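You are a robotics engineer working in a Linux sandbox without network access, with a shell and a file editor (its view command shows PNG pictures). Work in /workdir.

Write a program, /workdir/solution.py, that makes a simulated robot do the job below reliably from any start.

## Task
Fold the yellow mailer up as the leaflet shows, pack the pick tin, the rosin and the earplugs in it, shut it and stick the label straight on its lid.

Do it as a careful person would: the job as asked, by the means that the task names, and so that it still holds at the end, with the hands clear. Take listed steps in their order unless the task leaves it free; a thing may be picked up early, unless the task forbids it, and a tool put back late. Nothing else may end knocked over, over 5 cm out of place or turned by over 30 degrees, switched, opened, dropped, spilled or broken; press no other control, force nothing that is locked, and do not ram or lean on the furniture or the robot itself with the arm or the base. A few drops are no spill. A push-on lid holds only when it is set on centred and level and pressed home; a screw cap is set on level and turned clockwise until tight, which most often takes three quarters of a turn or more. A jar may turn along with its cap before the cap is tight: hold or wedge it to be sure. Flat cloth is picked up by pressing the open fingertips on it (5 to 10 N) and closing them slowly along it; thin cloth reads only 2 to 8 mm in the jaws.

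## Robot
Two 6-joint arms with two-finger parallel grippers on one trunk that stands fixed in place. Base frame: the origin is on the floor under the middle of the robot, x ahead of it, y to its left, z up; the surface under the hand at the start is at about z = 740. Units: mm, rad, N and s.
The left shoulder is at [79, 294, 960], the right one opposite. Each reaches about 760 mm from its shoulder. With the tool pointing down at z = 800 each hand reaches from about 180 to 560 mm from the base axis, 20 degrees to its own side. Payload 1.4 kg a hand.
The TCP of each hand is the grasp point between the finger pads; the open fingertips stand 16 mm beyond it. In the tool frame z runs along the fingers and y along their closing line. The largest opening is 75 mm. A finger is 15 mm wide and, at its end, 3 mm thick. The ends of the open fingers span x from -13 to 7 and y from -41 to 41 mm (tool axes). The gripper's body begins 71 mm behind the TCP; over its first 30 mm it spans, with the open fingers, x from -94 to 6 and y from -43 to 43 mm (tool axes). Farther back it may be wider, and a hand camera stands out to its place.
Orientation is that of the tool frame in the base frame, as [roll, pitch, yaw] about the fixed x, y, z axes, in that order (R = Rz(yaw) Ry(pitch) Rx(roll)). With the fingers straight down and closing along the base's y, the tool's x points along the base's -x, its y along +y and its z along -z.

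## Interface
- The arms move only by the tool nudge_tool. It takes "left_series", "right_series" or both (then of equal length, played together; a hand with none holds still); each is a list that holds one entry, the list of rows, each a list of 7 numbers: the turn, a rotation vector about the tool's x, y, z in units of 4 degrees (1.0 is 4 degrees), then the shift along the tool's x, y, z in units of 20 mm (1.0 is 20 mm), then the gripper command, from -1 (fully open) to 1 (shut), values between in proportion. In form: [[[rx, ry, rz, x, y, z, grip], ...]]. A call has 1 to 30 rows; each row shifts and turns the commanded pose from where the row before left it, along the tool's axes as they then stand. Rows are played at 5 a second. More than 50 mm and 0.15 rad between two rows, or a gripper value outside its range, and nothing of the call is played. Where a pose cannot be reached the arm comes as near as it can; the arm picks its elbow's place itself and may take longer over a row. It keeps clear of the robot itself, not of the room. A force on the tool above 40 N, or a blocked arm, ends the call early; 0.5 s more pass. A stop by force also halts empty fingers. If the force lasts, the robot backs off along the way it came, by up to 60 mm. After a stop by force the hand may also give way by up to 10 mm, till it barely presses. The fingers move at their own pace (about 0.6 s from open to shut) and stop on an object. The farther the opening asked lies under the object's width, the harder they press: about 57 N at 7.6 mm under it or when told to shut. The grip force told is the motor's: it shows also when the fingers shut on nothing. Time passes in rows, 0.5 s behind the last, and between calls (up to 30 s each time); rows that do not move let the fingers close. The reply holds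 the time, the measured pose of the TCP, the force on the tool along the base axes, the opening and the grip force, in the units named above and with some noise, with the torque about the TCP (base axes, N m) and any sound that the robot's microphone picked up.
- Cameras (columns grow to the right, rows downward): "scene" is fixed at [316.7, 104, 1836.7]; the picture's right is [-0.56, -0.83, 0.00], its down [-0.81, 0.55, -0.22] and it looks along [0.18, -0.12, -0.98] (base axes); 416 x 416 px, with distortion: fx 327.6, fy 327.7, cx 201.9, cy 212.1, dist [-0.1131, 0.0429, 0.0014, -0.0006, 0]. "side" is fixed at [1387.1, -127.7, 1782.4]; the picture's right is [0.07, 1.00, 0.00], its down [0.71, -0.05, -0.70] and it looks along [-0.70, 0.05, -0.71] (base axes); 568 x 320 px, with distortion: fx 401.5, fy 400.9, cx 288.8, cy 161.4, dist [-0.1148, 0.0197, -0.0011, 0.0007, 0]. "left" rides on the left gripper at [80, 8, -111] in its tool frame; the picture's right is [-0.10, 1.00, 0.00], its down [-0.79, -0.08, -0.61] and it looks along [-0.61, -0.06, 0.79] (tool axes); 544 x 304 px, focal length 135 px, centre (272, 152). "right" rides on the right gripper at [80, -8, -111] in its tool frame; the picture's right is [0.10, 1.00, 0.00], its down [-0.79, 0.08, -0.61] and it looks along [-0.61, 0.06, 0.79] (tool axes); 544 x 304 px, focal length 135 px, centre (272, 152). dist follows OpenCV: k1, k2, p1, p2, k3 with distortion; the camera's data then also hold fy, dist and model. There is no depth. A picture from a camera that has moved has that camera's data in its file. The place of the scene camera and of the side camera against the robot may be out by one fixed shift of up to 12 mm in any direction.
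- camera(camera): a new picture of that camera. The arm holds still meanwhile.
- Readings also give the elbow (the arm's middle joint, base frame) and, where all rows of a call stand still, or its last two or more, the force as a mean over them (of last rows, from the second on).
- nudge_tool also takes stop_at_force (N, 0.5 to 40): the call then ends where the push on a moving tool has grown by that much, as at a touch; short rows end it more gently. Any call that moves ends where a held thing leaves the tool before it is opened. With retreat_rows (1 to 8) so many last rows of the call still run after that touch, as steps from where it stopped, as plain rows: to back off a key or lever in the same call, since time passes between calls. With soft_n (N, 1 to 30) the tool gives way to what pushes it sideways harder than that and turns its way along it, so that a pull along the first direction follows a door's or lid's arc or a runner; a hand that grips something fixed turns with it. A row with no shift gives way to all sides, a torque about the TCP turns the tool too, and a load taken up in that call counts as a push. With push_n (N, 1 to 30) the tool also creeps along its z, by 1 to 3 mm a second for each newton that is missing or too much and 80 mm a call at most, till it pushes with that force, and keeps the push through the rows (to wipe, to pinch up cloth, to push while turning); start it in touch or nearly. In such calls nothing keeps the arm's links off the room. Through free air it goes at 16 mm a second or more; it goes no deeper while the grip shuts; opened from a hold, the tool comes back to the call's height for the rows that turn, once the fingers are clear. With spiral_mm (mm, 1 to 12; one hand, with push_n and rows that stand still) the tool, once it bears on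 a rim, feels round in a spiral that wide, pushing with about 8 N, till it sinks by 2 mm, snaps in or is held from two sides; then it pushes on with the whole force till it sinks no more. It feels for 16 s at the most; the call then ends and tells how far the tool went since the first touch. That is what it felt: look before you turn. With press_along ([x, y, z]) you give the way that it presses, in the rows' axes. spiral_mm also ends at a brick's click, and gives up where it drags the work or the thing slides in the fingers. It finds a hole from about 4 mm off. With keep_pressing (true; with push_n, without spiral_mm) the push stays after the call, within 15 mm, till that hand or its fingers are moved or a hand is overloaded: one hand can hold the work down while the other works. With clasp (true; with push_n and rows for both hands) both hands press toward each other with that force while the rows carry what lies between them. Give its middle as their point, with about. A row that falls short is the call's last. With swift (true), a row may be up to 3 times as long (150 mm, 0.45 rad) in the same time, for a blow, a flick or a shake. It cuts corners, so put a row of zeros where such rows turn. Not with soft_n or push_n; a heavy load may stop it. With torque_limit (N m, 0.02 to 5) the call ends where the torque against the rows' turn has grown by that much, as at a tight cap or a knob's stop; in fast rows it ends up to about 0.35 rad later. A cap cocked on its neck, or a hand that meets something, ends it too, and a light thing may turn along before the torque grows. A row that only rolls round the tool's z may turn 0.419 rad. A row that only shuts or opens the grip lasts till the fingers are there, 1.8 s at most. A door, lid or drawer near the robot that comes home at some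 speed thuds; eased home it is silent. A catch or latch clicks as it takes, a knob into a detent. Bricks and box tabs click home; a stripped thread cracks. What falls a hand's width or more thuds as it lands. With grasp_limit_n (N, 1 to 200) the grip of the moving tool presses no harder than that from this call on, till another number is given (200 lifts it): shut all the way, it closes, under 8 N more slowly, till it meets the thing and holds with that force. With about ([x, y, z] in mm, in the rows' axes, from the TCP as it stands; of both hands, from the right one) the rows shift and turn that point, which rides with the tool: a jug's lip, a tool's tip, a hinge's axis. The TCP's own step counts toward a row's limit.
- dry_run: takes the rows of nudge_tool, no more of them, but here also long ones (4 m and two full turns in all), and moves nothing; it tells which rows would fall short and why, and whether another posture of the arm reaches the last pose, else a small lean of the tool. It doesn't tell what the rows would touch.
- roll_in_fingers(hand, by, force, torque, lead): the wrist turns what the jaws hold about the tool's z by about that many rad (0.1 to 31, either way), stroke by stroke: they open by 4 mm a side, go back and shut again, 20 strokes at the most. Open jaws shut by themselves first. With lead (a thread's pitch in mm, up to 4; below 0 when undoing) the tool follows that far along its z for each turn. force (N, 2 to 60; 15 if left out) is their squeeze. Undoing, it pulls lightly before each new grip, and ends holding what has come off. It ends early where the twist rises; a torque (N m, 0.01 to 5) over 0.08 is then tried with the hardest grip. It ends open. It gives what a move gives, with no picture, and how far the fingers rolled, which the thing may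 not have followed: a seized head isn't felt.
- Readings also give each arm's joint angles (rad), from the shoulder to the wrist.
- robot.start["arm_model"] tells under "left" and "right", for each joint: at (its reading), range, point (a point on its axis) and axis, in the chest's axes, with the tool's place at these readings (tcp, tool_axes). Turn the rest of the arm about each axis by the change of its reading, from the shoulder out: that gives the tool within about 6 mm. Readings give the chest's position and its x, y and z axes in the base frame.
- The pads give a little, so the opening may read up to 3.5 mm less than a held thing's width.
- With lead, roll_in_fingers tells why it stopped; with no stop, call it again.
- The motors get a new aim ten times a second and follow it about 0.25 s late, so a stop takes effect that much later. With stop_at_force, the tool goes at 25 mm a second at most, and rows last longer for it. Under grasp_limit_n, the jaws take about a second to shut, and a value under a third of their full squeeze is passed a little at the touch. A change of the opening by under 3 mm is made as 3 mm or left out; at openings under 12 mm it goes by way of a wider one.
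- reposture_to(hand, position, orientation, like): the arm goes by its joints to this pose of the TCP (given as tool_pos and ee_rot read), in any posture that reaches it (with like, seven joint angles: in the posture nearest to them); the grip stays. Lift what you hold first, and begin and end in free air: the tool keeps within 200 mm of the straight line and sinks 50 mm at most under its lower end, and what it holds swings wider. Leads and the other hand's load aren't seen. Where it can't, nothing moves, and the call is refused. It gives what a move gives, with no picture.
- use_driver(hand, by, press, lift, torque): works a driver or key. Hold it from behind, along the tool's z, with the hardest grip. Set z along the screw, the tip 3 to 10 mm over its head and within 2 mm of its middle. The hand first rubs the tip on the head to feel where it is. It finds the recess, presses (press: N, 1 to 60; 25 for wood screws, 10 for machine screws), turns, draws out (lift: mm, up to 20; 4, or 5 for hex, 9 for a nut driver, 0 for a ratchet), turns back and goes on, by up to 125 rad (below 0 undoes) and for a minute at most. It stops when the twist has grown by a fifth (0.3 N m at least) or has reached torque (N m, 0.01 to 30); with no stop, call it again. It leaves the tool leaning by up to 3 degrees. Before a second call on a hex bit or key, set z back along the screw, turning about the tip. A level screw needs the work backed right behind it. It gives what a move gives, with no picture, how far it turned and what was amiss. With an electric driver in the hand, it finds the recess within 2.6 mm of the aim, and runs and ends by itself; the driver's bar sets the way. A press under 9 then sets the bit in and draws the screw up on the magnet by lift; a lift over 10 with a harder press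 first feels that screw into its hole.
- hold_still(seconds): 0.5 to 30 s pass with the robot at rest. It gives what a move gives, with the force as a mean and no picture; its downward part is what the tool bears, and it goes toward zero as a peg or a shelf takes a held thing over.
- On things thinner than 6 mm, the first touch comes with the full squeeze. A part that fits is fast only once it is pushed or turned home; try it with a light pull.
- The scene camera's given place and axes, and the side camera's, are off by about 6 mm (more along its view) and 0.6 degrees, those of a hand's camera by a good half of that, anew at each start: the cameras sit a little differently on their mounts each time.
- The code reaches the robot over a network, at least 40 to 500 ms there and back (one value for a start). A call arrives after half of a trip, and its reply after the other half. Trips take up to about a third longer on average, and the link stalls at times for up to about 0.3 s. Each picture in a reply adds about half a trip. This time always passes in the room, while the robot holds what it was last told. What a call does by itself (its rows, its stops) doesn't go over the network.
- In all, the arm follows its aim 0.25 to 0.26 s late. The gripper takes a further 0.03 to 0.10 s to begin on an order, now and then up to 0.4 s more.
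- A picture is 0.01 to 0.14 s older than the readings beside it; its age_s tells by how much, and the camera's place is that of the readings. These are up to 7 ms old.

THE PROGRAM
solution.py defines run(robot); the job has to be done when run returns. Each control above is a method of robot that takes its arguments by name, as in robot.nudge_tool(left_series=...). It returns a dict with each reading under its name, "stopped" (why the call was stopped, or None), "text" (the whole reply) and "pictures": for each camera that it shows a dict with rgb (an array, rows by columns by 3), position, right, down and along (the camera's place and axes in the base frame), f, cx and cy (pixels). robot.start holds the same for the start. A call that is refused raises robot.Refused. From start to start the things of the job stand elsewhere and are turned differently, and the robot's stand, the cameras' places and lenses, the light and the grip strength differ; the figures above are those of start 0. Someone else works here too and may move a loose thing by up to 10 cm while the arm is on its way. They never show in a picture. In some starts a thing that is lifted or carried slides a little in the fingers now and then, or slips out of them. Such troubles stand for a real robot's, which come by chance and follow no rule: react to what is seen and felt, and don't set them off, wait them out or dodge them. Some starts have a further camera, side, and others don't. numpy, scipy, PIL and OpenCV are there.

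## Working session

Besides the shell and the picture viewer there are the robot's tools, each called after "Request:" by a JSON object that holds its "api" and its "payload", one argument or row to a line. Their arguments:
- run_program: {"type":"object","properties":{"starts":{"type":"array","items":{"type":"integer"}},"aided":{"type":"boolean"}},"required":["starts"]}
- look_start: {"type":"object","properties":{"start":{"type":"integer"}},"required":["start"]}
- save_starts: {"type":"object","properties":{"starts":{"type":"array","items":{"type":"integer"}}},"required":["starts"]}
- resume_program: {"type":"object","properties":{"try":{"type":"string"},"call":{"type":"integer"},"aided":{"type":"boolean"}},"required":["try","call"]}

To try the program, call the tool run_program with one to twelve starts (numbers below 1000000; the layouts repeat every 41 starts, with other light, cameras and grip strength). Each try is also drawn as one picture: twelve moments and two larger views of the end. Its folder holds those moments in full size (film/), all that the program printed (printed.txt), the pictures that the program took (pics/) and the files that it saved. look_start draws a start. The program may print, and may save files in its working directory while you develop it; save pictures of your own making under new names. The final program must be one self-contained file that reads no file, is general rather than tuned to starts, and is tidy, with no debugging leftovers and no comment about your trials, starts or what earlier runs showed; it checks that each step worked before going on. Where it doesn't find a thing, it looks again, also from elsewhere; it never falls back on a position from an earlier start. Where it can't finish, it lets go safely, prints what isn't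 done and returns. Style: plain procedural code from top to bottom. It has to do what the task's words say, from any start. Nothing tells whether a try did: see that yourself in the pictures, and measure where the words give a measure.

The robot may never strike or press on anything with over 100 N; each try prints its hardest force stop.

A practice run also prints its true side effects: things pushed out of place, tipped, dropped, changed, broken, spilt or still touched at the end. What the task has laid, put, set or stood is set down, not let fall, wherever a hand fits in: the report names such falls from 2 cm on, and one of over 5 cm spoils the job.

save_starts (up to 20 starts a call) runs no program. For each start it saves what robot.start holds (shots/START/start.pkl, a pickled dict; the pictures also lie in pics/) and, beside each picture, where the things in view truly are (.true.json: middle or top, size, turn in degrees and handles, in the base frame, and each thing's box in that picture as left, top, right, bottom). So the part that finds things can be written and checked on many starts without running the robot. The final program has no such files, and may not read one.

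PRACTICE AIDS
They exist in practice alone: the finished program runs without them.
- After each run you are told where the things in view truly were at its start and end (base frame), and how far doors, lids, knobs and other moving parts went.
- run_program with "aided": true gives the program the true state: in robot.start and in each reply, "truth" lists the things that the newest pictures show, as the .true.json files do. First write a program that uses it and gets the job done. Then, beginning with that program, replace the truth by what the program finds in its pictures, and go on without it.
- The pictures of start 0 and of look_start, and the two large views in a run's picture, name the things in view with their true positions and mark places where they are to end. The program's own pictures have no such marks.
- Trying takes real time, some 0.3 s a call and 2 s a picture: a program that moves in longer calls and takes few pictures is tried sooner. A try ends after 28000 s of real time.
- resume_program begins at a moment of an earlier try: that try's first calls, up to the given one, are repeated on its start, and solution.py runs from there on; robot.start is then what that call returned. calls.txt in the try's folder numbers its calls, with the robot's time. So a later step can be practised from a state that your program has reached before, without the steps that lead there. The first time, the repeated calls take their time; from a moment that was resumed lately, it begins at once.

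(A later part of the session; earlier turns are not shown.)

```bash
cd /workdir; sed -n 38,140p src/20_vision.py; cat src/25_paths.py src/30_survey.py
```

```text
PANELS = cut_blank()
CREASES = list(PANELS)[1:]
SWINGS = {'inner': (0, 181), 'wing': (-24, 111), 'tuck': (0, 151)}     # others swing from 0 to 110


def flat_mailer(x, y, yaw):
    return {'x': x, 'y': y, 'yaw': yaw, **dict.fromkeys(CREASES, 0.0)}


def unfold(mailer):
    """For each panel, the turn and shift that take its place in the blank to its place in the room."""
    frames = {'bottom': (rot_z(mailer['yaw']), vec(mailer['x'], mailer['y'], TABLE + CARD / 2))}
    for name in CREASES:
        panel = PANELS[name]
        rot, shift = frames[panel.parent]
        bend = turn((panel.outward[1], -panel.outward[0], 0), np.radians(mailer[name]))
        pivot = vec(*panel.crease, 0)
        frames[name] = rot @ bend, shift + rot @ (pivot - bend @ pivot)
    return frames


def on_panel(name, x, y, z=0, mailer=None):
    """The place in the room of a point of the blank; z is its height over the card's middle."""
    rot, shift = unfold(mailer or S.mailer)[name]
    return shift + rot @ (x, y, z)


def edge_samples():
    """Points along the panels' edges: panel number, place in the blank, direction out of the panel."""
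    numbers, points, normals = [], [], []
    for number, panel in enumerate(PANELS.values()):
        corners = np.array(panel.outline, float)
        for start, end in zip(corners, np.roll(corners, -1, axis=0)):
            length = np.linalg.norm(end - start)
            normal = vec(end[1] - start[1], start[0] - end[0]) / length
            normal *= np.sign(normal @ (start - corners.mean(axis=0)))
            count = int(length / 6) if length > 12 and abs(start[0] + 132.5) + abs(length - 22) > 1 else 0
            for share in (np.arange(count) + 0.5) / max(count, 1):
                numbers.append(number)
                points.append([*(start + share * (end - start)), 0])
                normals.append([*normal, 0])
    return np.array(numbers), np.array(points), np.array(normals)


EDGE_PANEL, EDGE_POINT, EDGE_NORMAL = edge_samples()


def placed(mailer, numbers, points):
    rots, shifts = map(np.array, zip(*unfold(mailer).values()))
    return np.einsum('nij,nj->ni', rots[numbers], points) + shifts[numbers]


def card_hits(mailer, origin, targets):
    """For rays from origin through the targets, the share of the way at which each panel is met."""
    hits = np.full((len(PANELS), len(targets)), np.inf)
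    for number, (name, (rot, shift)) in enumerate(unfold(mailer).items()):
        start, way = (origin - shift) @ rot, (targets - origin) @ rot
        share = -start[2] / np.where(np.abs(way[:, 2]) < 1e-9, 1e-9, way[:, 2])
        corners = np.array(PANELS[name].outline, float)
        sides = np.roll(corners, -1, axis=0) - corners
        offsets = (start[:2] + share[:, None] * way[:, :2])[:, None] - corners
        cross = sides[:, 0] * offsets[..., 1] - sides[:, 1] * offsets[..., 0]
        inside = ((cross >= 0).all(axis=1) | (cross <= 0).all(axis=1)) & (share > 0)
        hits[number, inside] = share[inside]
    return hits


# ---------------------------------------------------------------- pictures

def develop(camera, picture):
    """A picture with its camera's data, maps of brightness and yellow, and votes for card (1) or against (-1)."""
    view = SimpleNamespace(camera=camera, rgb=picture['rgb'].astype(np.float32), lens=picture.get('dist'),
                           focus=vec(picture['f'], picture.get('fy', picture['f'])),
                           centre=vec(picture['cx'], picture['cy']))
    axes = np.array([picture['right'], picture['down'], picture['along']]).T
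    view.place, view.axes = np.array(picture['position']), Rotation.from_matrix(axes).as_matrix()
    if camera in HANDS:
        tcp, rot = read_pose(camera)
        view.joints, view.seat = read_joints(camera), (rot.T @ (view.place - tcp), rot.T @ view.axes)
        view.place, view.axes = camera_pose(view, S.arm[camera].offset, S.arm[camera].mount)
    red, green, blue = np.moveaxis(view.rgb, 2, 0)
    view.bright, view.chroma = (red + green) / 2, (red + green) / 2 - blue
    view.yellow = (view.chroma > 0.5 * view.bright + 5) & (green > 0.55 * red) & (green < 1.1 * red)
    red, green, blue = np.moveaxis(cv2.blur(view.rgb, (3, 3)), 2, 0)
    view.yellow |= (blue < green * (0.25 + view.bright / 700) - 1) & (green > np.maximum(7, 0.33 * red)) & (green < 1.1 * red)
    view.free = ~behind_arms(view) | view.yellow
    view.votes = np.where(view.yellow, 1, -1.0 * view.free * np.clip(view.bright / 60, 0.3, 1))
    return view


def behind_arms(view):
    """The pixels in which an arm may be."""
    mask = np.zeros(view.bright.shape, np.uint8)
    for hand in HANDS:
        centres, radii = balls_at(hand, read_joints(hand) + S.arm[hand].offset)
        for centre, radius in zip(centres[0], radii + 3):
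            sight = centre - view.place
            if sight @ view.axes[:, 2] > radius + 10:
                across = radius * unit(np.cross(sight, view.axes[:, 1] + 0.01))
                ring = [centre + turn(unit(sight), angle) @ across for angle in np.arange(0, 6.2, 0.7)]
                cv2.fillConvexPoly(mask, project(view, np.array(ring)).astype(np.int32), 1)
    return mask > 0



# ---------------------------------------------------------------- ways through free air

FINGER = [(0, 2, 10, 6), (-8, 3, -2, 9), (-2, 5, -18, 9), (-20, 4, -14, 9), (-34, 6, -28, 10), (-6, 9, -38, 13),
          (-50, 9, -42, 12), (-28, 12, -52, 15), (-2, 13, -58, 14), (-68, 12, -56, 14), (-88, 13, -62, 13)]
RAIL = [(x, y, -82, 16) for x in (-82, -56, -32, -6) for y in (-37, -12, 12, 37)]
MOTORS = [(-44, 0, -112, 34), (-44, 0, -140, 34), (-44, 0, -168, 34)]
CAMERA = [(82, 0, -112, 22), (52, 0, -120, 12), (28, 0, -122, 12), (2, 0, -122, 14)]


def arm_balls(hand):
    """Balls that fill an arm's shape: for each joint, the centres and radii of those that it carries."""
    arm = S.arm[hand]
    shoulder, elbow, wrist, hinge = arm.points[1:5]
    knee = wrist + 0.97 * turn(arm.axes[3], 0.24) @ (elbow - wrist)
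    fingers = [(x, side * (y + arm.opening / 2), z, radius) for x, y, z, radius in FINGER for side in (1, -1)]
    balls = np.array(fingers + RAIL + MOTORS + CAMERA + arm.load, float)
    return {1: (np.linspace(shoulder, elbow, 7), np.full(7, 44)), 2: (np.linspace(knee, wrist, 8), np.full(8, 38)),
            3: (np.array([hinge + 30 * arm.axes[4], (wrist + hinge) / 2]), np.full(2, 38)),
            5: (arm.tcp + balls[:, :3] @ arm.rot.T, balls[:, 3])}


def balls_at(hand, postures):
    """The balls' centres for each of these postures, and their radii."""
    arm, balls = S.arm[hand], arm_balls(hand)
    rot, shift, centres = np.eye(3)[None], np.zeros((1, 3)), []
    for joint, angles in enumerate((np.atleast_2d(postures) - arm.at).T):
        pivot = rot @ arm.points[joint] + shift
        rot = rot @ Rotation.from_rotvec(np.outer(angles, arm.axes[joint])).as_matrix()
        shift = pivot - rot @ arm.points[joint]
        if joint in balls:
            centres.append(balls[joint][0] @ rot.transpose(0, 2, 1) + shift[:, None])
    return np.concatenate(centres, axis=1), np.concatenate([radii for _, radii in balls.values()])


def card_distance(points, mailer, skip=()):
    """How far the points are from the mailer; 80 stands for more."""
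    distance = np.full(points.shape[:-1], 80.0)
    for name, (rot, shift) in unfold(mailer).items():
        local, corners = (points - shift) @ rot, np.array(PANELS[name].outline, float)
        near = np.linalg.norm(local - local.clip((*corners.min(axis=0), 0), (*corners.max(axis=0), 0)), axis=-1) < 80
        if name not in skip and near.any():
            sides, offsets = np.roll(corners, -1, axis=0) - corners, local[near][:, None, :2] - corners
            cross = sides[:, 0] * offsets[..., 1] - sides[:, 1] * offsets[..., 0]
            shares = ((offsets * sides).sum(axis=-1) / (sides ** 2).sum(axis=-1)).clip(0, 1)
            beside = np.linalg.norm(offsets - shares[..., None] * sides, axis=-1).min(axis=1)
            beside[(cross >= 0).all(axis=1) | (cross <= 0).all(axis=1)] = 0
            distance[near] = np.minimum(distance[near], np.hypot(beside, local[near][:, 2]) - CARD / 2)
    return distance


def box_distance(points, box):
    local = (points - box.middle) @ rot_z(box.yaw)
    return np.linalg.norm((np.abs(local) - np.array(box.size) / 2).clip(0), axis=-1)


def room(hand, postures, skip=()):
    """For each posture, how far the arm keeps from all around it that is not named in skip."""
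    centres, radii = balls_at(hand, postures)
    others, sizes = balls_at(OTHER[hand], S.arm[OTHER[hand]].goal)
    gaps = [(cdist(centres.reshape(-1, 3), others[0]) - sizes).min(axis=1).reshape(centres.shape[:2]),
            card_distance(centres, S.mailer, skip), centres[..., 2] - TABLE + 100 * ('table' in skip)]
    gaps += [box_distance(centres, box) for name, box in S.things.items() if name not in skip]
    return (np.min(gaps, axis=0) - radii).min(axis=1)


def stations(start, end, step):
    return np.linspace(start, end, int(np.linalg.norm((end - start) * vec(1.3, 1, 1, 1, 1, 1)) / step) + 2)


def route(hand, end):
    """The postures of a short way to the end that keeps clear of everything."""
    arm, chance = S.arm[hand], np.random.default_rng(1)
    ends = np.array([arm.goal, end])
    tight, places = room(hand, ends), balls_at(hand, ends)[0]

    def is_clear(postures, margin):
        away = np.linalg.norm(balls_at(hand, postures)[0][:, None] - places, axis=-1).mean(axis=-1)
        return room(hand, postures) > np.minimum(margin, (tight - 2 + away * margin / 150).min(axis=1))

    if is_clear(stations(*ends, 0.04), 25).all():
        return [end]
    nodes = [*ends, joints_for(hand, home(hand))]
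    for posture in ends:
        tcp, rot, _ = forward(hand, posture)
        for back, up, out in itertools.product((0, 50, 110), (0, 50, 120), (0, 100)):
            point = tcp + rot @ TIP - back * rot[:, 2] + (0, SIDE[hand] * out, up)
            nodes.append(joints_for(hand, Way(point, rot), posture))
    nodes = np.array([node for node in nodes if node is not None])
    for margin in (25, 18, 12, 6):
        blend = chance.random((50, 1))
        more = blend * chance.choice(nodes, 50) + (1 - blend) * chance.choice(nodes, 50) + chance.normal(0, 0.2, (50, 6))
        usable = np.vstack([nodes[2:], more.clip(*joint_range(hand))])
        usable = np.vstack([ends, usable[is_clear(usable, margin)]])
        lengths, tried = cdist(usable, usable) + 0.3, set()
        for _ in range(400):
            before, path = dijkstra(lengths, indices=1, return_predecessors=True)[1], [0]
            while before[path[-1]] >= 0:
                path.append(before[path[-1]])
            if path[-1] != 1:
                break
            legs = [leg for leg in zip(path, path[1:]) if leg not in tried]
            if not legs:
                return usable[path[1:]]
            leg = min(legs, key=min)
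            tried.add(leg)
            if not is_clear(stations(*usable[list(leg)], 0.04), margin).all():
                lengths[leg] = lengths[leg[::-1]] = 0
    raise Mishap(f'the {hand} hand finds no free way')


def travel(hand, way, jaws=None, rest=0):
    """Go round all that is in the way; the jaws take their opening on the way."""
    arm, end = S.arm[hand], joints_for(hand, way)
    if end is None:
        raise Mishap(f'the {hand} hand cannot reach {np.round(way.point)}')
    if jaws is not None:
        arm.opening = jaws
    aims = []
    for posture in route(hand, end):
        aims += aims[-1:] + [aim_for(hand, q, np.zeros(3), TIP) for q in stations(arm.goal, posture, 0.12)[1:]]
    play({hand: aims}, rest)


# ---------------------------------------------------------------- getting one's bearings

def hand_tool(hand, yaw=0, tilt=0, roll=0, spin=0):
    """The orientation for the left hand, or its mirror image for the right."""
    side = SIDE[hand]
    return tool(side * yaw, tilt, side * roll, side * spin)


def home(hand):
    return Way(vec(260, SIDE[hand] * 330, 960), hand_tool(hand, 0, 10))


def looking_at(target, rot, distance):
    return Way(np.array(target, float), rot, tip=EYE + distance * GAZE)


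def look(hand, way, jaws=None):
    (travel if hasattr(S, 'mailer') else swing)(hand, way, jaws=jaws, rest=1)
    return snap(hand)


def survey():
    """Find the blank and learn from it how far each arm is from where it reads."""
    for attempt in range(4):
        play({hand: plan_swing(hand, [home(hand)]) for hand in HANDS})
        views = [snap('scene')] * (attempt > 0)
        for hand in HANDS:
            views.append(look(hand, Way(vec(330, SIDE[hand] * (170 - 30 * attempt), 960), hand_tool(hand, -25))))
            swing(hand, home(hand))
        score, mailer = find_blank(views)
        if score < 0.45:
            continue
        target, views = on_panel('bottom', 30, 0, mailer=mailer), []
        for hand in HANDS:
            for *angles, aside in ((-30, 0, 0, 0, 0), (-20, 10, 0, 70, 0), (-20, 15, -30, 90, 60), (0, 10, -45, 0, -40),
                                   (-40, 30, 0, -30, 0), (-30, 10, 0, -80, 0), (-30, -15, 0, 0, 100)):
                rot = hand_tool(hand, *angles)
                distance = (TABLE + 95 - target[2] + (rot @ (EYE - TIP))[2]) / -(rot @ GAZE)[2]
                for nearer in (0, 50, 100, 150):
                    way = looking_at(target + (0, SIDE[hand] * (aside + nearer), 0), rot, min(distance, 330))
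                    way = way._replace(point=way.point + UP * max(0, distance - 330) * -(rot @ GAZE)[2])
                    if joints_for(hand, way, slack=1) is not None:
                        views.append(look(hand, way))
                        break
            swing(hand, home(hand))
        mailer, agree = fit_arms(views, mailer)
        if agree > 0.85:
            S.mailer = mailer
            return
    raise GiveUp('the flat mailer was not found')
```

```bash
cd /workdir; cat src/35_things.py src/38_observe.py
```

```text
# ---------------------------------------------------------------- the things to pack and the label

ITEMS = {'rosin': (72, 44, 16), 'earplugs': (74, 46, 17), 'pick tin': (95, 57, 16)}
LABEL, FEEDER = (90, 64, 0), (124, 124, 76)
LABEL_HEIGHT = 75


def table_colour(view):
    x, y = np.meshgrid(np.arange(300, 600, 15), np.arange(-450, 450, 15))
    pixels = project(view, np.dstack([x, y, np.full(x.shape, TABLE)]))
    colours = np.dstack([sample(plane, pixels) for plane in np.moveaxis(view.rgb, 2, 0)]).reshape(-1, 3)
    grey = colours[colours.min(axis=1) > np.maximum(40, 0.65 * colours.max(axis=1))]
    return np.median(grey, axis=0) if len(grey) > 20 else vec(120, 115, 110)


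def tint(view, name):
    """How much each pixel speaks for a thing's colour (1) or against it (-1). The label is bright on a dark feeder."""
    red, green, blue = np.moveaxis(view.rgb / table_colour(view), 2, 0)
    if name == 'label':
        return ((np.minimum(green, blue) - 0.8) / 0.3).clip(-1, 2.5)
    own, rest = {'pick tin': (red, green + np.abs(green - blue)), 'earplugs': (green, np.maximum(red, blue)),
                 'rosin': (blue, np.maximum(red, green))}[name]
    return ((own - rest) / (own + 0.2) / 0.1 - 1).clip(-1, 1)


def corners_of(box):
    """The corners of a box's top."""
    signs = np.array([(1, 1, 1), (-1, 1, 1), (-1, -1, 1), (1, -1, 1)])
    return box.middle + signs * box.size / 2 @ rot_z(box.yaw).T


def fit_box(view, colour, box):
    """Fit a box's silhouette to the edges of its colour. Gives the fit and, for each of its four sides,
    the share of it that agrees."""
    def moved(change):
        return Box(box.middle + (*change[:2], 0), box.yaw + change[2], box.size)

    def edge_pixels(change, onward=0.0):
        corners, shares = corners_of(moved(change)), np.linspace(0.22, 0.78, 10)[:, None, None] + onward
        sides = np.roll(corners, -1, axis=0) - corners
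        shown = (np.cross(sides, UP) * (view.place - corners)).sum(axis=1) > 0
        return project(view, (corners + shares * sides - np.outer(shown, UP) * box.size[2]).reshape(-1, 3))

    def residual(change):
        return (((edge_pixels(change) - pixels) * normals).sum(axis=1) + change[3]) * (strength > 0.4)

    change = np.zeros(4)
    for reach in (6, 4, 2.5, 2):
        pixels, steps = edge_pixels(change), np.arange(-reach - 1.5, reach + 1.6, 0.5)
        normals = unit(edge_pixels(change, 0.01) - pixels)[:, ::-1] * (1, -1)
        normals *= np.sign(((pixels - pixels.mean(axis=0)) * normals).sum(axis=1))[:, None]
        amount = sample(colour, pixels[:, None] + normals[:, None] * (steps[:, None] + change[3]))
        shift, strength = peak(np.nan_to_num(amount[:, :-4] - amount[:, 4:]).clip(0), steps[2:-2], reach)
        pixels = pixels + normals * (shift[:, None] + change[3])
        change, _ = least_squares(residual, change, vec(10, 10, 10, 0.5), reach / 3, rounds=2)
    return moved(change), ((strength > 0.4) & (np.abs(residual(change)) < 1.2)).reshape(-1, 4).mean(axis=0)


def find_label(view):
    """Seek the label by the dark top of the feeder round it. Gives its box, or None, and whether that is exact."""
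    def outlines(yaw):
        half = [(45, 32), (-15, 32), (-15, 58), (92, 58)]
        return [np.array(mirrored(half)) @ rot_z(yaw)[:2, :2].T]

    dark = ((0.65 - view.bright / table_colour(view)[:2].mean()) / 0.15).clip(-1, 1) * view.free
    votes = np.nan_to_num(top_view(view, dark, TABLE + LABEL_HEIGHT, 3))
    score, x, y, yaw = best_place(votes, 3, outlines, range(-90, 90, 4), 15)
    box, agree = fit_box(view, tint(view, 'label'), Box(vec(x, y, TABLE + LABEL_HEIGHT), yaw, LABEL))
    return box if score > 0.35 else None, score > 0.45 and np.sort(agree)[1] > 0.65


def find_thing(view, name, near, within):
    """Seek a thing within so far of a place on what it lies on. Gives its box, or None, and whether that is exact."""
    def outlines(yaw):
        return [corners_of(Box(np.zeros(3), yaw, size))]

    size, colour = LABEL if name == 'label' else ITEMS[name], tint(view, name)
    height = near[2] + size[2]
    counts = top_view(view, colour * ((view.bright > 45) | (colour > 0) | (name == 'label')), height, 3)
    votes = cv2.morphologyEx(np.nan_to_num(counts).clip(-1, 1), cv2.MORPH_CLOSE, np.ones((6, 6)))
    rows, columns = np.indices(votes.shape)
    votes[np.hypot(3 * rows - near[0], 3 * columns - 700 - near[1]) > within + 60] = 0
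    score, x, y, yaw = best_place(votes, 3, outlines, range(-90, 90, 6), 12)
    box, agree = fit_box(view, colour, Box(vec(x, y, height - size[2] / 2), yaw, size))
    return box._replace(yaw=wrap(box.yaw, 180)) if score > 0.5 else None, score > 0.58 and np.sort(agree)[1] > 0.65


# ---------------------------------------------------------------- looking at the work

LOOKOUTS = (0, 215, 160, -10, 20), (-60, 240, 190, -25, 5), (20, 260, 200, -15, 10)   # x, y, z, yaw, tilt


def lookout(hand, number=0):
    x, y, z, *angles = LOOKOUTS[number]
    return Way(vec(np.clip(S.mailer['x'], 345, 430) + x, S.mailer['y'] + SIDE[hand] * y, TABLE + z), hand_tool(hand, *angles))


def observe(*changed):
    """Look at the mailer with both hands; changed names the creases that may be far from what is expected.
    As long as the views do not bear out what is made of them, look from elsewhere too."""
    S.views, best = [], (0, None)
    for number in range(len(LOOKOUTS)):
        for hand in HANDS:
            attempt('looking', lambda: travel(hand, lookout(hand, number), None if S.arm[hand].load else OPEN, rest=1))
        S.views += [snap(hand) for hand in HANDS]
        snap('scene')
        doubted = [name for name in CREASES if S.mailer[name] > 10 and not name.endswith('rim')] * (number > 0)
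        mailer = track(S.views, S.mailer, list(dict.fromkeys([*changed, *doubted])))
        best = max(best, (agreement(S.views, mailer), mailer), key=lambda pair: pair[0])
        if best[0] > 0.6:
            break
    if best[0] < 0.4:
        raise GiveUp('the mailer is not to be seen as it should be')
    S.mailer = best[1]


def seek(name, places, floor=TABLE):
    """Find a thing, looking down from one of these places after the other and then from right above it."""
    def look_down(x, y, within):
        above = np.clip(x, 230, 520)
        rot = hand_tool(hand, 0, np.clip((above - 400) / 6, -15, 20))
        view = look(hand, Way(vec(above, y, floor), rot, tip=TIP + (15, 0, 110)), OPEN)
        return find_label(view) if name == 'label' else find_thing(view, name, vec(x, y, floor), within)

    hand = 'right' if name == 'label' else 'left'
    for place in places:
        with contextlib.suppress(Mishap):
            box, exact = look_down(*place, 220)
            if box and (not exact or np.hypot(*(box.middle[:2] - place)) > 50):
                box, exact = look_down(*box.middle[:2], 60)
            if exact:
                return box
    raise GiveUp(f'the {name} was not found')


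def seek_item(name):
    known = [S.things.pop(name).middle[:2]] if name in S.things else []
    S.things[name] = seek(name, known + [(380, 290), (260, 320), (520, 300), (400, 430), (400, 170), (560, 160)])
    return S.things[name]


def seek_label():
    known = [S.label.middle[:2]] if hasattr(S, 'label') else []
    S.label = seek('label', known + [(380, -420), (380, -300), (330, -520), (480, -450)], TABLE + LABEL_HEIGHT)
    middle = S.label.middle + rot_z(S.label.yaw) @ (38, 0, -LABEL_HEIGHT / 2)
    S.things.update(feeder=Box(middle, S.label.yaw, FEEDER), label=S.label)
```

```bash
cd /workdir; cat src/40_fold.py
```

```text
# ---------------------------------------------------------------- holding and sliding

def spot(x, y, z=0):
    """The place in the room of a point in the mailer's frame."""
    return vec(S.mailer['x'], S.mailer['y'], TABLE) + along(x, y, z)


def along(x, y, z=0):
    """A direction of the mailer's frame in the room."""
    return rot_z(S.mailer['yaw']) @ (x, y, z)


def facing(hand, *angles):
    """A hand's orientation in the mailer's frame."""
    return rot_z(S.mailer['yaw']) @ hand_tool(hand, *angles)


def lowest_corner(rot, y=0):
    """The corner of the fingertips that touches first from above."""
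    return TIP + (-5 * np.clip(rot[2, 0] / 0.1, -1, 1), y, 0)


def backed_off(way, by):
    return Way(way.point - by * way.rot[:, 2], way.rot, tip=way.tip)


def raised(way, by, down=0):
    return way._replace(point=way.point + by * UP, force=way.force - down * UP)


def together(ways, step=30, rest=0):
    play({hand: plan(hand, ways[hand], step) for hand in ways}, rest)


def press(ways, force, jaws):
    """Come down with these hands and keep pressing."""
    for hand, way in ways.items():
        travel(hand, raised(way, 35), jaws)
        S.arm[hand].holding = way
    together({hand: [raised(way, 10)] for hand, way in ways.items()}, step=20)
    together({hand: [raised(way, 0, min(3, force)), raised(way, 0, force)] for hand, way in ways.items()}, step=4, rest=1)


def hold(hand, point, rot, force, jaws=SHUT):
    press({hand: Way(point, rot, tip=lowest_corner(rot))}, force, jaws)


def lean(hand, force):
    """Change the force of a hand that holds the mailer down."""
    move(hand, S.arm[hand].holding._replace(force=force), step=4, rest=1)


def let_go(*hands):
    ways = {hand: S.arm[hand].holding for hand in hands}
    ways = {hand: way._replace(point=where(hand, way.tip).point * (1, 1, 0) + way.point * UP)
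            for hand, way in ways.items()}
    together({hand: [way] for hand, way in ways.items()}, rest=1)
    together({hand: [raised(way, 10), raised(way, 35)] for hand, way in ways.items()})
    for hand in hands:
        S.arm[hand].holding = None


def withdraw():
    """Draw both hands back from whatever they were doing; one that carries nothing opens a little first."""
    for hand in sorted(HANDS, key=lambda hand: S.arm[hand].holding is not None):
        with contextlib.suppress(Mishap):
            take_over(hand)
            S.arm[hand].holding = None
            if not S.arm[hand].load:
                set_jaws(hand, min(OPEN, opening(hand) + 14), grasp_limit_n=200)
            if room(hand, S.arm[hand].goal)[0] < 15:
                move(hand, raised(backed_off(where(hand), 45), 10), step=10)


def attempt(what, step):
    try:
        step()
    except Mishap as trouble:
        print(f'{what}: {trouble}')
        withdraw()


def achieve(what, is_done, step, *creases, tries=4):
    """Take a step, look at these creases, and take it again until it is seen to have worked."""
    for _ in range(tries):
        if is_done():
            return
        attempt(what, step)
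        observe(*creases)
    if not is_done():
        raise GiveUp(what)


def pose():
    return vec(*(S.mailer[name] for name in ('x', 'y', 'yaw')))


def slide(points, *poses, force=9, roll=-10):
    """Slide the mailer through these poses under the fingertips of both hands; a hand that lags pushes harder."""
    def fingertip(hand):
        return Way(spot(*points[hand]), rot_z(S.mailer['yaw'] - middle) @ hand_tool(hand, 0, 0, roll))

    middle, push, extra = (S.mailer['yaw'] + poses[-1][2]) / 2, {}, dict.fromkeys(HANDS, np.zeros(3))
    press({hand: fingertip(hand) for hand in HANDS}, force, SHUT)
    height = {hand: (where(hand).point - fingertip(hand).point)[2] + 0.4 * force for hand in HANDS}
    path = [place for start, end in zip([pose(), *poses], poses)
            for place in np.linspace(start, end, 2 + int(np.linalg.norm((end - start) * (1, 1, 4)) / 16))[1:]]
    for number, place in enumerate(path + path[-1:] * 4):
        S.mailer.update(zip(('x', 'y', 'yaw'), place))
        for hand in HANDS:
            before, S.arm[hand].holding = S.arm[hand].holding, raised(fingertip(hand), height[hand])
            if number < len(path):
                push[hand] = force * (0.33 * unit((S.arm[hand].holding.point - before.point) * (1, 1, 0)) - UP)
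        together({hand: [S.arm[hand].holding._replace(force=push[hand] + extra[hand])] for hand in HANDS}, step=8)
        miss = {hand: (spot(*points[hand]) - where(hand).point) * (1, 1, 0) for hand in HANDS}
        if number >= len(path) - 1 and max(map(np.linalg.norm, miss.values())) < 3.5:
            break
        extra = {hand: limited(extra[hand] + miss[hand] / 9, 0.55 * force) for hand in HANDS}
    let_go(*HANDS)


def handy_points(*poses):
    """A point of the flat blank for each hand, such that both stay apart and within easy reach in these poses."""
    points = [*itertools.product((-35, 0, 35), range(-225, 226, 30), [CARD]),
              *itertools.product((-105, 95, 160), (-70, 0, 70), [CARD])]
    paths = np.array([[rot_z(yaw) @ point + (x, y, TABLE) for x, y, yaw in poses] for point in points])
    cramped = 3 * (270 - paths[..., 0]).clip(0) + 5 * (90 - box_distance(paths, S.things['feeder'])).clip(0)
    left, right = ((np.linalg.norm(paths - (60, side * 300, TABLE), axis=-1).clip(380) + cramped).max(axis=1)
                   for side in SIDE.values())
    apart = (paths[:, None, :, 1] - paths[None, :, :, 1]).min(axis=-1)
    cost = np.maximum.outer(left, right) + 0.1 * np.add.outer(left, right) + 5 * (220 - apart).clip(0) + 0.02 * apart
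    return {hand: points[index] for hand, index in zip(HANDS, np.unravel_index(cost.argmin(), cost.shape))}


def palm_on_wall(hand, down=0, height=80, cock=0):
    """The gripper's body on top of a side wall that stands between its fingers."""
    return Way(spot(-44, SIDE[hand] * (100 + 0.3 * cock), height - 62), facing(hand, 0, 40, cock), -down * UP,
               vec(6, 0, -71) - 62 * facing(hand, 0, 40)[2])


def drag(hand, target):
    """Move the open box by a finished side wall."""
    travel(hand, palm_on_wall(hand, height=170), 40)
    move(hand, palm_on_wall(hand, height=90), step=12, rest=1)
    set_jaws(hand, SHUT)
    S.mailer.update(zip(('x', 'y', 'yaw'), target))
    move(hand, palm_on_wall(hand, height=91), step=8, rest=1)
    settle(hand, 3)
    set_jaws(hand, 40)
    move(hand, palm_on_wall(hand, height=170), step=15)


def shift_mailer(target):
    """Move the mailer in the way that suits how far it is folded."""
    if S.mailer['lid'] > 80:
        slide({hand: (0, SIDE[hand] * 78, HEIGHT) for hand in HANDS}, target, force=6, roll=-24)
    elif S.latched:
        drag(S.latched[0], target)
    elif S.mailer['back'] > 15:
        slide({hand: (0, SIDE[hand] * (225 if S.mailer[hand + ' inner'] < 8 else 140), CARD) for hand in HANDS}, target)
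    else:
        poses = pose() * (1, 0, 1) + (0, target[1], 0), target
        slide(handy_points(pose(), *poses), *poses)


def put_at(x, y, yaw, within=(14, 4.5)):
    """Bring the mailer to this place, unless a half-folded side wall or lid leaves no hold for that."""
    for _ in range(4):
        if np.hypot(*(pose()[:2] - (x, y))) < within[0] and abs(S.mailer['yaw'] - yaw) < within[1]:
            return
        if 25 < S.mailer['lid'] < 80 or not S.latched and max(S.mailer[hand + ' outer'] for hand in HANDS) > 15:
            return
        attempt('moving the mailer', lambda: shift_mailer(vec(x, y, yaw)))
        observe()


# ---------------------------------------------------------------- front and back wall

def on_arc(name, x, y, angle):
    """With a crease at this angle: a point of its panel, the way out from the crease and the way it folds."""
    rot, shift = unfold({**S.mailer, name: angle})[name]
    return shift + rot @ (x, y, 0), rot @ (*PANELS[name].outward, 0), rot[:, 2]


def pry(hand, name, x, y, to, tilt=0):
    """Raise a flat panel by its edge. The pad of the outer finger first lifts it a little by friction,
    then takes it again further up the pad and bends it over."""
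    def at_edge(angle, push, bend=0.0, tilt=0, depth=0, gap=0):
        rot = facing(hand, 0, tilt, -10)
        point, outward, normal = on_arc(name, x, y, angle)
        tip = lowest_corner(rot, SIDE[hand] * 25) + depth * rot[2]
        return Way(point - CARD / 2 * normal + gap * outward + floor * UP, rot, bend * normal - push * outward, tip)

    def slipped(angle):
        way = at_edge(angle, 0)
        return np.linalg.norm(way.point - where(hand, way.tip).point) > 32

    floor, flat = 0, S.mailer[name] < 12
    travel(hand, raised(at_edge(0, 0, gap=8 if flat else 20, tilt=0 if flat else tilt), 40 if flat else 70), 50)
    lean(OTHER[hand], along(0, SIDE[hand] * 4.5, -21))
    for firm in (4, 6, 8) if flat else ():
        move(hand, raised(at_edge(0, 0, gap=7), 9), step=20, rest=1)
        settle(hand, 3)
        move(hand, raised(at_edge(0, 0, gap=6), 1, down=firm), step=2, rest=1)
        floor = where(hand, at_edge(0, 0).tip).point[2] - TABLE + 1
        for _ in range(5):
            move(hand, raised(at_edge(0, 3), 0, down=1.5), step=2, rest=1)
            if felt(hand)[2] < 7:
                break
            floor += 0.7
        move(hand, raised(at_edge(0, 9), 0, down=3), step=3, rest=1)
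        if not slipped(0):
            move(hand, *[at_edge(angle, 9, 1.4) for angle in range(4, 45, 4)], step=10, rest=3)
        lifted = not slipped(44)
        move(hand, *[at_edge(36, 6, 0.7)] * lifted, at_edge(28, 3), at_edge(24, 0, gap=12), step=8)
        if lifted:
            break
    move(hand, at_edge(10, 0, gap=14, tilt=tilt), raised(at_edge(0, 0, gap=10, tilt=tilt), 3), step=8, rest=1)
    move(hand, raised(at_edge(0, 6, tilt=tilt), 3), step=4, rest=1)
    move(hand, *[at_edge(angle, np.interp(angle, (45, 80), (6, 1)), 1.4, tilt, np.interp(angle, (45, 80), (7, 14)))
                 for angle in range(12, to + 1, 4)], step=10, rest=6)
    lean(OTHER[hand], -18 * UP)
    move(hand, *[at_edge(angle, 0, 0, tilt, 14) for angle in range(to - 10, 49, -10)], at_edge(50, 0, tilt=tilt, gap=25),
         step=15)
    S.mailer[name] = 45


# Which hand raises a wall by its ear, where and how askew it pinches, and the ear's angle on the way.
STROKE = (0, 30, 60, 90, 120, 146)
RAISING = {'back': ('left', (108, 124, 0), 23, (42, 38, 27, 8, -10, -15)),
           'front': ('right', (-113, -128, 0), 31, (40, 37, 30, 6, -17, -24))}


def ear_grip(wall, angle, down=0, bend=None):
    """The grip on a wall's ear when the wall stands at this angle."""
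    hand, point, askew, bends = RAISING[wall]
    ear = f'{hand} {wall} ear'
    rot, shift = unfold({**S.mailer, wall: angle, ear: np.interp(angle, STROKE, bends) if bend is None else bend})[ear]
    return Way(shift + rot @ point, rot @ rot_z(-askew) @ hand_tool(hand, roll=-90), -down * UP)


def pinch(hand, grip, jaws, approach=50):
    """Go along the fingers to this grip and shut them on the card."""
    travel(hand, backed_off(grip, approach), jaws)
    move(hand, backed_off(grip, approach - 12), step=6, rest=1)
    settle(hand)
    move(hand, grip, step=7, rest=1)
    set_jaws(hand, SHUT, rest=5)
    if opening(hand) < 1.2:
        raise Mishap('the fingers missed the card')


def raise_wall(wall):
    """Pry up an ear of the wall, pinch it and bend the wall far over by it, so that it stays upright."""
    hand, point, _, _ = RAISING[wall]
    ear, other = f'{hand} {wall} ear', OTHER[hand]
    if wall == 'back':
        put_at(S.work[0], S.work[1], 12 + 0.1 * (S.work[0] - 345) + 0.07 * S.work[1])
    else:
        put_at(400 - 0.22 * S.work[1], S.work[1], 17 + 0.1 * S.work[1])
    if S.mailer[wall] < 20 and S.mailer[ear] < 28:
        hold(other, spot(15 * np.sign(point[0]), SIDE[other] * 5, CARD), facing(other, -70, 35), 18, OPEN)
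        pry(hand, ear, 95 * np.sign(point[0]), SIDE[hand] * 155, 88)
        let_go(other)
        observe(ear)
        if S.mailer[ear] < 28:
            raise Mishap('the ear stayed flat')
    start = max(S.mailer[wall], 0)
    pinch(hand, ear_grip(wall, start, bend=S.mailer[ear]), 26)
    move(hand, *[ear_grip(wall, angle, 3) for angle in np.linspace(start, STROKE[-1], 38)], step=10, rest=1)
    if opening(hand) < 1.2:
        raise Mishap('the ear slipped out')
    wait(12)
    move(hand, *[ear_grip(wall, angle, 3) for angle in range(STROKE[-1], 89, -4)], step=10, rest=1)
    set_jaws(hand, 20)
    S.mailer.update({wall: 84, ear: 5})
    move(hand, backed_off(ear_grip(wall, 90), 45), step=15)


# ---------------------------------------------------------------- ears

# For the ears of each wall: where the fingertips push, and the hand's angles at 0 and at 145 degrees.
TUCKING = {'back': (82, (-15, 5, -60), (15, 20, -60)), 'front': (-72, (-80, 45, 30), (-84, 50, 0))}


def bend_over(hand, name, behind, top):
    """Push a flap far over with the shut fingers and keep it there until its crease has given."""
    start = S.mailer[name]
    travel(hand, backed_off(behind(start - 22), 45), SHUT)
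    move(hand, behind(start - 22), step=12, rest=1)
    move(hand, *[behind(angle, 1.5) for angle in np.linspace(start, top, int((top - start) / 8) + 2)], step=10, rest=2)
    wait(10)
    move(hand, *map(behind, range(top - 10, 64, -12)), backed_off(behind(66), 50), step=15)
    S.mailer[name] = 88


def hold_bottom(hand, force=18):
    x, roll = (14, 12) if hand == 'left' else (-5, 0)
    hold(hand, spot(x, SIDE[hand] * (22 if S.latched else 38), CARD), facing(hand, -90, 30, roll), force)


def fold_ear(hand, wall):
    def behind(angle, force=0):
        x, first, last = TUCKING[wall]
        point, _, normal = on_arc(ear, x, SIDE[hand] * 143, angle)
        rot = facing(hand, *(vec(*first) + (vec(*last) - first) * np.clip(angle / 145, 0, 1)))
        return Way(point - 6 * normal, rot, force * normal)

    ear = f'{hand} {wall} ear'
    put_at(388 - 0.2 * S.work[1] if wall == 'back' else 400 + 0.12 * S.work[1], S.work[1], -1, within=(18, 4))
    hold_bottom(OTHER[hand])
    bend_over(hand, ear, behind, 148)
    let_go(OTHER[hand])


def straighten(wall):
    """Push a leaning wall upright again."""
    def behind(angle, force=0):
        x, y, angles = {'back': (95, 88, (-6, 4, -64)), 'front': (-117, 70, (-80, 35, 32))}[wall]
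        point, _, normal = on_arc(wall, x, y, angle)
        return Way(point - 6 * normal, facing('left', *angles), force * normal)

    start = S.mailer[wall]
    hold_bottom('right')
    travel('left', backed_off(behind(start - 18), 35), SHUT)
    move('left', behind(start - 18), *[behind(angle, 1.3) for angle in np.linspace(start, 93, 5)], step=10, rest=2)
    move('left', behind(66), backed_off(behind(66), 35), step=12)
    S.mailer[wall] = 84
    let_go('right')


# ---------------------------------------------------------------- side walls

def inner_grip(hand, outer, inner, force=0):
    """The grip on an inner wall when it and the outer wall stand at these angles."""
    rot, shift = unfold({**S.mailer, hand + ' outer': outer, hand + ' rim': 0, hand + ' inner': inner})[hand + ' inner']
    return Way(shift + rot @ (-30, SIDE[hand] * 230, 0), rot @ hand_tool(hand, 0, 15, -90),
               force * on_arc(hand + ' outer', 0, 0, outer)[2])


def astride(hand, outer, depth=28, lean=58, jaws=54, push=2.5):
    """Jaws round the fold of a side wall, the outer fingertip on the outer wall at depth under the fold."""
    point, _, normal = on_arc(hand + ' outer', 15, SIDE[hand] * (184 - depth), outer)
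    return Way(point - CARD / 2 * normal, facing(hand, 0, 40, -lean), push * normal,
               TIP + (0, SIDE[hand] * jaws / 2, 0), jaws)


def inner_angle(hand):
    return S.mailer[hand + ' rim'] + S.mailer[hand + ' inner']


def lift_side(hand):
    """Pinch the inner wall and stand the outer wall up by it."""
    outer, inner = max(S.mailer[hand + ' outer'], 0), inner_angle(hand)
    pinch(hand, inner_grip(hand, outer, inner), 40)
    move(hand, *[inner_grip(hand, *angles, min(1.5, angles[0] / 10)) for angles in np.linspace((outer, inner), (90, 12), 19)],
         step=10, rest=2)
    wait(8)
    move(hand, *[inner_grip(hand, *angles) for angles in np.linspace((85, 20), (55, 32), 7)], step=10)
    set_jaws(hand, 30)
    S.mailer.update({hand + ' outer': 48, hand + ' inner': 40})
    move(hand, backed_off(inner_grip(hand, 55, 32), 45), step=15)


def roll_side(hand):
    """Push the outer wall upright and close the jaws round the fold, so that the inner wall rolls in."""
    outer = S.mailer[hand + ' outer']
    travel(hand, backed_off(astride(hand, outer), 80), 54)
    move(hand, astride(hand, outer, push=0), step=10, rest=2)
    move(hand, *[astride(hand, angle) for angle in np.linspace(outer, 90, 8)], step=10, rest=2)
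    keys = (28, 58, 54), (34, 40, 50), (42, 15, 46), (52, 0, 34), (58, 0, 27)
    move(hand, *[astride(hand, 90, *between) for start, end in zip(keys, keys[1:])
                 for between in np.linspace(start, end, 5)[1:]], step=10, rest=2)
    S.mailer.update({f'{hand} {name}': 90 for name in ('outer', 'rim', 'inner')})


def latch(hand):
    """Press the inner wall's tabs into their slots. A tight grip would keep the wall from sinking, so the
    loose jaws are cocked a little more before each press, until the tabs are over the slots and click."""
    clicks = S.clicks
    for cock in (0, 4, 6, 8, 10, 12, 14) * 2:
        with contextlib.suppress(Mishap):
            if cock == 0:
                move(hand, palm_on_wall(hand, height=84), palm_on_wall(hand, 8), jaws=24, step=5, rest=2)
                set_jaws(hand, SHUT)
                set_jaws(hand, 14)
            else:
                move(hand, palm_on_wall(hand, 3, cock=cock), step=4, rest=2)
                move(hand, palm_on_wall(hand, 25, cock=cock), step=4, rest=2)
        if S.clicks > clicks:
            S.latched.append(hand)
            with contextlib.suppress(Mishap):
                move(hand, palm_on_wall(hand, 8), palm_on_wall(hand, 24), jaws=20, step=4, rest=2)
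            break
    else:
        S.mailer = bent({**S.mailer, hand + ' outer': 51}, hand + ' inner', 113)
    move(hand, palm_on_wall(hand, height=82), step=6, rest=1)
    set_jaws(hand, 26 if hand in S.latched else 60, rest=2)
    move(hand, palm_on_wall(hand, height=175), step=15)


def fold_side(hand):
    """Take a side wall one stage on: pry up its inner wall, stand it up, or roll it in."""
    put_at(400, S.work[1], 0.03 * S.work[1], within=(25, 7))
    hold_bottom(OTHER[hand])
    if S.mailer[hand + ' outer'] > 28:
        roll_side(hand)
        latch(hand)
    elif inner_angle(hand) > 32:
        lift_side(hand)
    else:
        pry(hand, hand + ' inner', -10, SIDE[hand] * 257, 112, tilt=28)
    let_go(OTHER[hand])
```

```bash
cd /workdir; cat src/50_pack.py src/60_lid.py src/70_label.py src/90_run.py
```

```text
# ---------------------------------------------------------------- packing

PACKED = {'pick tin': (3, -28, 0), 'rosin': (3, 35, 0), 'earplugs': (3, -20, 16)}   # the earplugs lie on the tin
PADS = vec(-1, 0, 10)                                                               # what a flat thing is held by


def gap_between(box, other):
    corners = corners_of(box)
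    return box_distance(np.linspace(corners, np.roll(corners, -1, axis=0), 12), other).min()


def push_item(name, x, y):
    """Slide an item over the table under a fingertip, first sideways and then forward or back."""
    box = seek_item(name)
    top = box.middle + box.size[2] / 2 * UP
    hold('left', top, tool(0, np.clip((top[0] - 330) / 10, -12, 12)), 5)
    for corner in (vec(top[0], y, top[2]), vec(x, y, top[2])):
        before, S.arm['left'].holding = S.arm['left'].holding, S.arm['left'].holding._replace(point=corner)
        move('left', S.arm['left'].holding._replace(force=2 * unit(corner - before.point) - 5 * UP), step=10, rest=1)
    let_go('left')
    S.things[name] = box._replace(middle=vec(x, y, box.middle[2]))


def make_room():
    """Put the items in a row, out of the blank's way and with room for the fingers between them."""
    def is_handy(name):
        box = S.things[name]
        return (corners_of(box)[:, 1].min() > S.work[1] + 300 and 290 < box.middle[0] < 580
                and all(gap_between(box, S.things[other]) > 18 for other in ITEMS if other != name))

    row = max(S.work[1] + 358, placed(S.mailer, EDGE_PANEL, EDGE_POINT)[:, 1].max() + 65)
    for name in ITEMS:
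        seek_item(name)
    for _ in range(9):
        lanes = dict(zip(sorted(ITEMS, key=lambda name: S.things[name].middle[0]), (320, 430, 535)))
        shifts = {name: vec(lanes[name], row) - S.things[name].middle[:2] for name in lanes if not is_handy(name)}
        shifts = {name: shift for name, shift in shifts.items() if np.hypot(*shift) > 12}
        if not shifts:
            return
        name = max(shifts, key=lambda name: lanes[name] * np.sign(shifts[name][0]))
        push_item(name, lanes[name], row)
        for name in ITEMS:
            seek_item(name)


def item_grip(box):
    """A grip across an item with the hand leaning as it must in the box."""
    point = box.middle + (10.5 - box.size[2] / 2) * UP
    for slack, half_turn in itertools.product((2, 8), (0, 180)):
        grip = Way(point, tool(wrap(box.yaw + half_turn), 28), tip=PADS)
        postures = [joints_for('left', way, slack=slack) for way in (grip, raised(grip, 70))]
        if all(q is not None for q in postures) and room('left', postures, ('table', *ITEMS)).min() > 5:
            return grip
    raise Mishap('the item lies where it cannot be gripped')


def pick_up(name):
    box, width = seek_item(name), ITEMS[name][1]
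    for _ in range(4):
        travel('left', raised(item_grip(box), 55), min(OPEN, width + 24), rest=1)
        settle('left')
        before, (box, exact) = box, find_thing(snap('left'), name, box.middle * (1, 1, 0) + TABLE * UP, 40)
        box = S.things[name] = box if exact else seek_item(name)
        if np.linalg.norm(box.middle - before.middle) < 6:
            break
    grip = item_grip(box)
    move('left', raised(grip, 25), grip, step=8, rest=1)
    settle('left')
    set_jaws('left', SHUT, rest=6, grasp_limit_n=14)
    del S.things[name]
    move('left', raised(grip, 30), step=8, rest=1)
    S.arm['left'].load = [(*(PADS + rot_y(28) @ (x, y * width / 4, 2)), 14) for x in (-36, -12, 12, 36) for y in (-1, 1)]


def check_held(name):
    if abs(opening('left') - ITEMS[name][1] + 1) > 4.5:
        S.arm['left'].load = []
        raise Mishap(f'the {name} is not in the fingers')


def set_down(name, place, height):
    move('left', raised(place, 8), step=10)
    move('left', raised(place, 0, down=1.5), step=3, rest=2)
    set_jaws('left', ITEMS[name][1] + 12, grasp_limit_n=200)
    S.arm['left'].load = []
    move('left', raised(place, 10), raised(place, height), step=12)


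def pack(name):
    if not S.arm['left'].load:
        pick_up(name)
    check_held(name)
    x, y, z = PACKED[name]
    place = Way(spot(x, y, CARD + z + 10.5), facing('left', 0, 28), tip=PADS)
    travel('left', raised(place, 92 - z), rest=1)
    settle('left')
    snap('left')
    check_held(name)
    set_down(name, place, 95 - z)
    snap('left')


def lies_in_box(name):
    floor = spot(0, 0, CARD + PACKED[name][2])
    boxes = [find_thing(view, name, floor, 60)[0] for view in S.views]
    places = [rot_z(-S.mailer['yaw']) @ (box.middle - floor) for box in boxes if box]
    return not S.arm['left'].load and any(abs(x) < 35 and abs(y) < 75 for x, y, _ in places)


# ---------------------------------------------------------------- the lid

def tuck_grip(hand, lid, tuck, down=0, askew=22, spin=0):
    rot, shift = unfold({**S.mailer, 'lid': lid, 'tuck': tuck})['tuck']
    return Way(shift + rot @ (295, SIDE[hand] * 62, 0), rot @ rot_z(-SIDE[hand] * askew) @ hand_tool(hand, 0, 0, -90, spin),
               -down * UP)


def fold_wing(hand):
    def behind(angle, force=0):
        point, _, normal = on_arc(hand + ' wing', 183, SIDE[hand] * 139, angle)
        rot = facing(hand, *(vec(-3, 6, -56) + vec(18, 15, -4) * np.clip(angle / 145, 0, 1)))
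        return Way(point - 6 * normal, rot, force * normal)

    other = OTHER[hand]
    grip = tuck_grip(other, S.mailer['lid'], S.mailer['tuck'])
    pinch(other, grip, 45)
    move(other, raised(grip, 0, down=4), rest=1)
    bend_over(hand, hand + ' wing', behind, 146)
    move(other, grip, rest=1)
    set_jaws(other, 30, rest=2)
    move(other, backed_off(grip, 60), step=15)


def lid_tool(lean):
    return rot_z(S.mailer['yaw']) @ rot_y(-lean) @ hand_tool('left', -90, 48)


def astride_lid(lid, tuck, lean, jaws, down=4, off=CARD / 2):
    """Jaws round the fold between lid and tuck flap, the near fingertip on the flap."""
    point = on_panel('tuck', 294, 5, -off, {**S.mailer, 'lid': lid, 'tuck': tuck})
    return Way(point, lid_tool(lean), -down * UP, TIP + (5, -jaws / 2, 0), jaws)


def far_on_lid(lid, lean, jaws, down=3):
    point = on_panel('lid', 203, 5, -CARD / 2, {**S.mailer, 'lid': lid})
    return Way(point, lid_tool(lean), -down * UP, TIP + (5, jaws / 2, 0), jaws)


def between(*keys, parts=5):
    return [values for start, end in zip(keys, keys[1:]) for values in np.linspace(start, end, parts + 1)[1:]]


def fold_tuck(lid):
    """The right hand bends the tuck flap down; the left one takes it over and folds it against the lid."""
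    def grip(lid, tuck, down=4):
        return tuck_grip('right', lid, tuck, down, 10, 180)

    start = S.mailer['lid'], S.mailer['tuck']
    pinch('right', grip(*start, 0), 45)
    move('right', *[grip(*angles) for angles in between(start, (lid, 92), parts=16)], step=10, rest=2)
    S.mailer.update(lid=lid, tuck=92)
    travel('left', astride_lid(lid, 92, 0, OPEN, 0, off=35), OPEN, rest=1)
    move('left', astride_lid(lid, 92, 0, OPEN, 0, off=10), step=6, rest=1)
    settle('left', 3)
    move('left', astride_lid(lid, 92, 0, OPEN, 3), astride_lid(lid, 92, 0, 54), step=4, rest=2)
    snap('left')
    move('right', grip(lid, 92, 0), jaws=22, rest=3)
    move('right', backed_off(grip(lid, 92, 0), 60), step=12)
    travel('right', lookout('right'), OPEN)
    snap('right')
    move('left', *[astride_lid(lid, tuck, 0, jaws, 5) for tuck, jaws in between((92, 54), (122, 42), parts=8)], step=10, rest=2)
    S.mailer['tuck'] = 122
    snap('right')


def shut_lid():
    """Swing the lid with its folded flap into the box, let the flap spring out and press the lid down."""
    upright = 90 - S.mailer['back']
    start = np.clip(S.mailer['lid'], upright + 14, upright + 28)
    put_at(390, 10, 5, within=(22, 8))
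    fold_tuck(start)
    move('left', *[astride_lid(lid, 122, lean, 42, down) for lid, lean, down in between((start, 0, 5), (upright + 66, 34, 2), parts=16)],
         step=10, rest=2)
    snap('right')
    move('left', *[far_on_lid(upright + lid, *values) for lid, *values in between((66, 34, 42), (68, 10, 55), (72, 5, 74))],
         step=10, rest=2)
    snap('right')
    move('left', *[far_on_lid(upright + lid, 5, 74) for lid in range(76, 91, 3)], far_on_lid(upright + 90, 5, 74, 12), step=10, rest=2)
    wait(8)
    move('left', far_on_lid(upright + 90, 5, 74, 0), far_on_lid(upright + 30, 5, 74, 0), step=15)
    S.mailer.update({'back': 89, 'front': 89, 'lid': 91, 'tuck': 90, 'left wing': 91, 'right wing': 91})


# ---------------------------------------------------------------- the label

LABEL_PLACE = (0, -20)      # its middle in the mailer's frame
TOP = HEIGHT + 1            # of the shut lid


def label_tool(yaw):
    return tool(yaw, 40, 0, 90)


def peel_label():
    """Lift the end that stands out over the feeder with the lower finger, pinch it and draw the label off."""
    def under(angle, jaws=34):
        point = S.label.middle + rot_z(S.label.yaw) @ (-15 - 30 * cos(angle), 0, 30 * sin(angle))
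        return Way(point, label_tool(S.label.yaw), tip=vec(0, -jaws / 2, -2), jaws=jaws)

    seek_label()
    travel('right', backed_off(under(-14), 45), 34, rest=1)
    snap('right')
    move('right', under(-14), step=8, rest=1)
    settle('right')
    move('right', *map(under, range(-8, 51, 6)), step=4, rest=1)
    settle('right')
    move('right', *[under(50, jaws) for jaws in (28, 22, 16, 10, 5, 0)], rest=4)
    grip = under(50, 0)
    move('right', *[grip._replace(point=grip.point + rot_z(S.label.yaw) @ (ahead, 0, up))
                    for ahead, up in ((2, 12), (10, 30), (22, 50), (24, 90))], step=4, rest=1)
    del S.things['label']
    S.arm['right'].load = [(x, 0, z, 16) for x in (-18, 18) for z in (30, 55, 80)]


def lay_label():
    """Set the label's far end on the lid, lay the rest down behind it and slip the fingers off."""
    def laying(back, height, jaws=SHUT):
        point = spot(LABEL_PLACE[0] + LABEL[0] / 2 - back, LABEL_PLACE[1], TOP + height)
        return Way(point, label_tool(S.mailer['yaw']), tip=vec(0, -jaws / 2, 28), jaws=jaws)

    travel('right', laying(35, 90))
    move('right', laying(35, 60), step=8, rest=1)
    settle('right')
    snap('left')
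    move('right', laying(35, 46), laying(52, 27), laying(57, 12), laying(60, 1), step=4, rest=2)
    snap('left')
    S.arm['right'].load = []
    hold('left', spot(28, -8, TOP), facing('left', -75, 42), 12)
    move('right', *[laying(60, 1, jaws) for jaws in (8, 16, 24)], rest=2)
    move('right', laying(70, -1, 24), laying(95, -2, 24), laying(120, 1, 24), step=4, rest=1)
    travel('right', lookout('right'))
    let_go('left')
    for x in (0, -30):
        hold('left', spot(LABEL_PLACE[0] + x, LABEL_PLACE[1], TOP), facing('left', -75, 30), 10)
        let_go('left')
    S.labelled = True


# ---------------------------------------------------------------- the job

def prepare():
    survey()
    seek_label()
    S.work = np.clip(S.mailer['x'], 345, 385), max(corners_of(S.things['feeder'])[:, 1].max() + 330, 0)
    travel('right', home('right'))
    make_room()
    observe()


def raise_walls():
    for wall in ('back', 'front'):
        achieve(f'raising the {wall} wall', lambda: S.mailer[wall] > 70, lambda: raise_wall(wall),
                wall, f'{RAISING[wall][0]} {wall} ear', tries=5)


def fold_ears():
    for wall, hand in itertools.product(('back', 'front'), HANDS):
        ear = f'{hand} {wall} ear'
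        achieve(f'folding in the {ear}', lambda: S.mailer[ear] > 72, lambda: fold_ear(hand, wall), ear, wall)
    for wall in ('back', 'front'):
        achieve(f'straightening the {wall} wall', lambda: S.mailer[wall] > 79, lambda: straighten(wall), wall)


def fold_sides():
    for hand in HANDS:
        achieve(f'folding the {hand} side', lambda: hand in S.latched, lambda: fold_side(hand),
                hand + ' outer', hand + ' inner', tries=8)


def pack_items():
    put_at(385, 10, 0, within=(25, 6))
    for name in PACKED:
        achieve(f'packing the {name}', lambda: lies_in_box(name), lambda: pack(name))


def shut_box():
    for hand in HANDS:
        achieve(f'folding the {hand} wing', lambda: S.mailer[hand + ' wing'] > 78, lambda: fold_wing(hand), hand + ' wing')
    achieve('shutting the lid', lambda: S.mailer['lid'] > 78, shut_lid, 'lid', 'tuck', tries=1)


def label_box():
    put_at(380, -30, 26, within=(20, 7))
    peel_label()
    snap('right')
    lay_label()
    observe()


STEPS = prepare, raise_walls, fold_ears, fold_sides, pack_items, shut_box, label_box


def run(robot):
    begin(robot)
    for number, step in enumerate(STEPS):
        try:
            step()
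        except (GiveUp, Mishap, robot.Refused) as trouble:
            print(f'Stopped: {trouble}. Not done:', ', '.join(left.__name__.replace('_', ' ') for left in STEPS[number:]))
            withdraw()
            return
```

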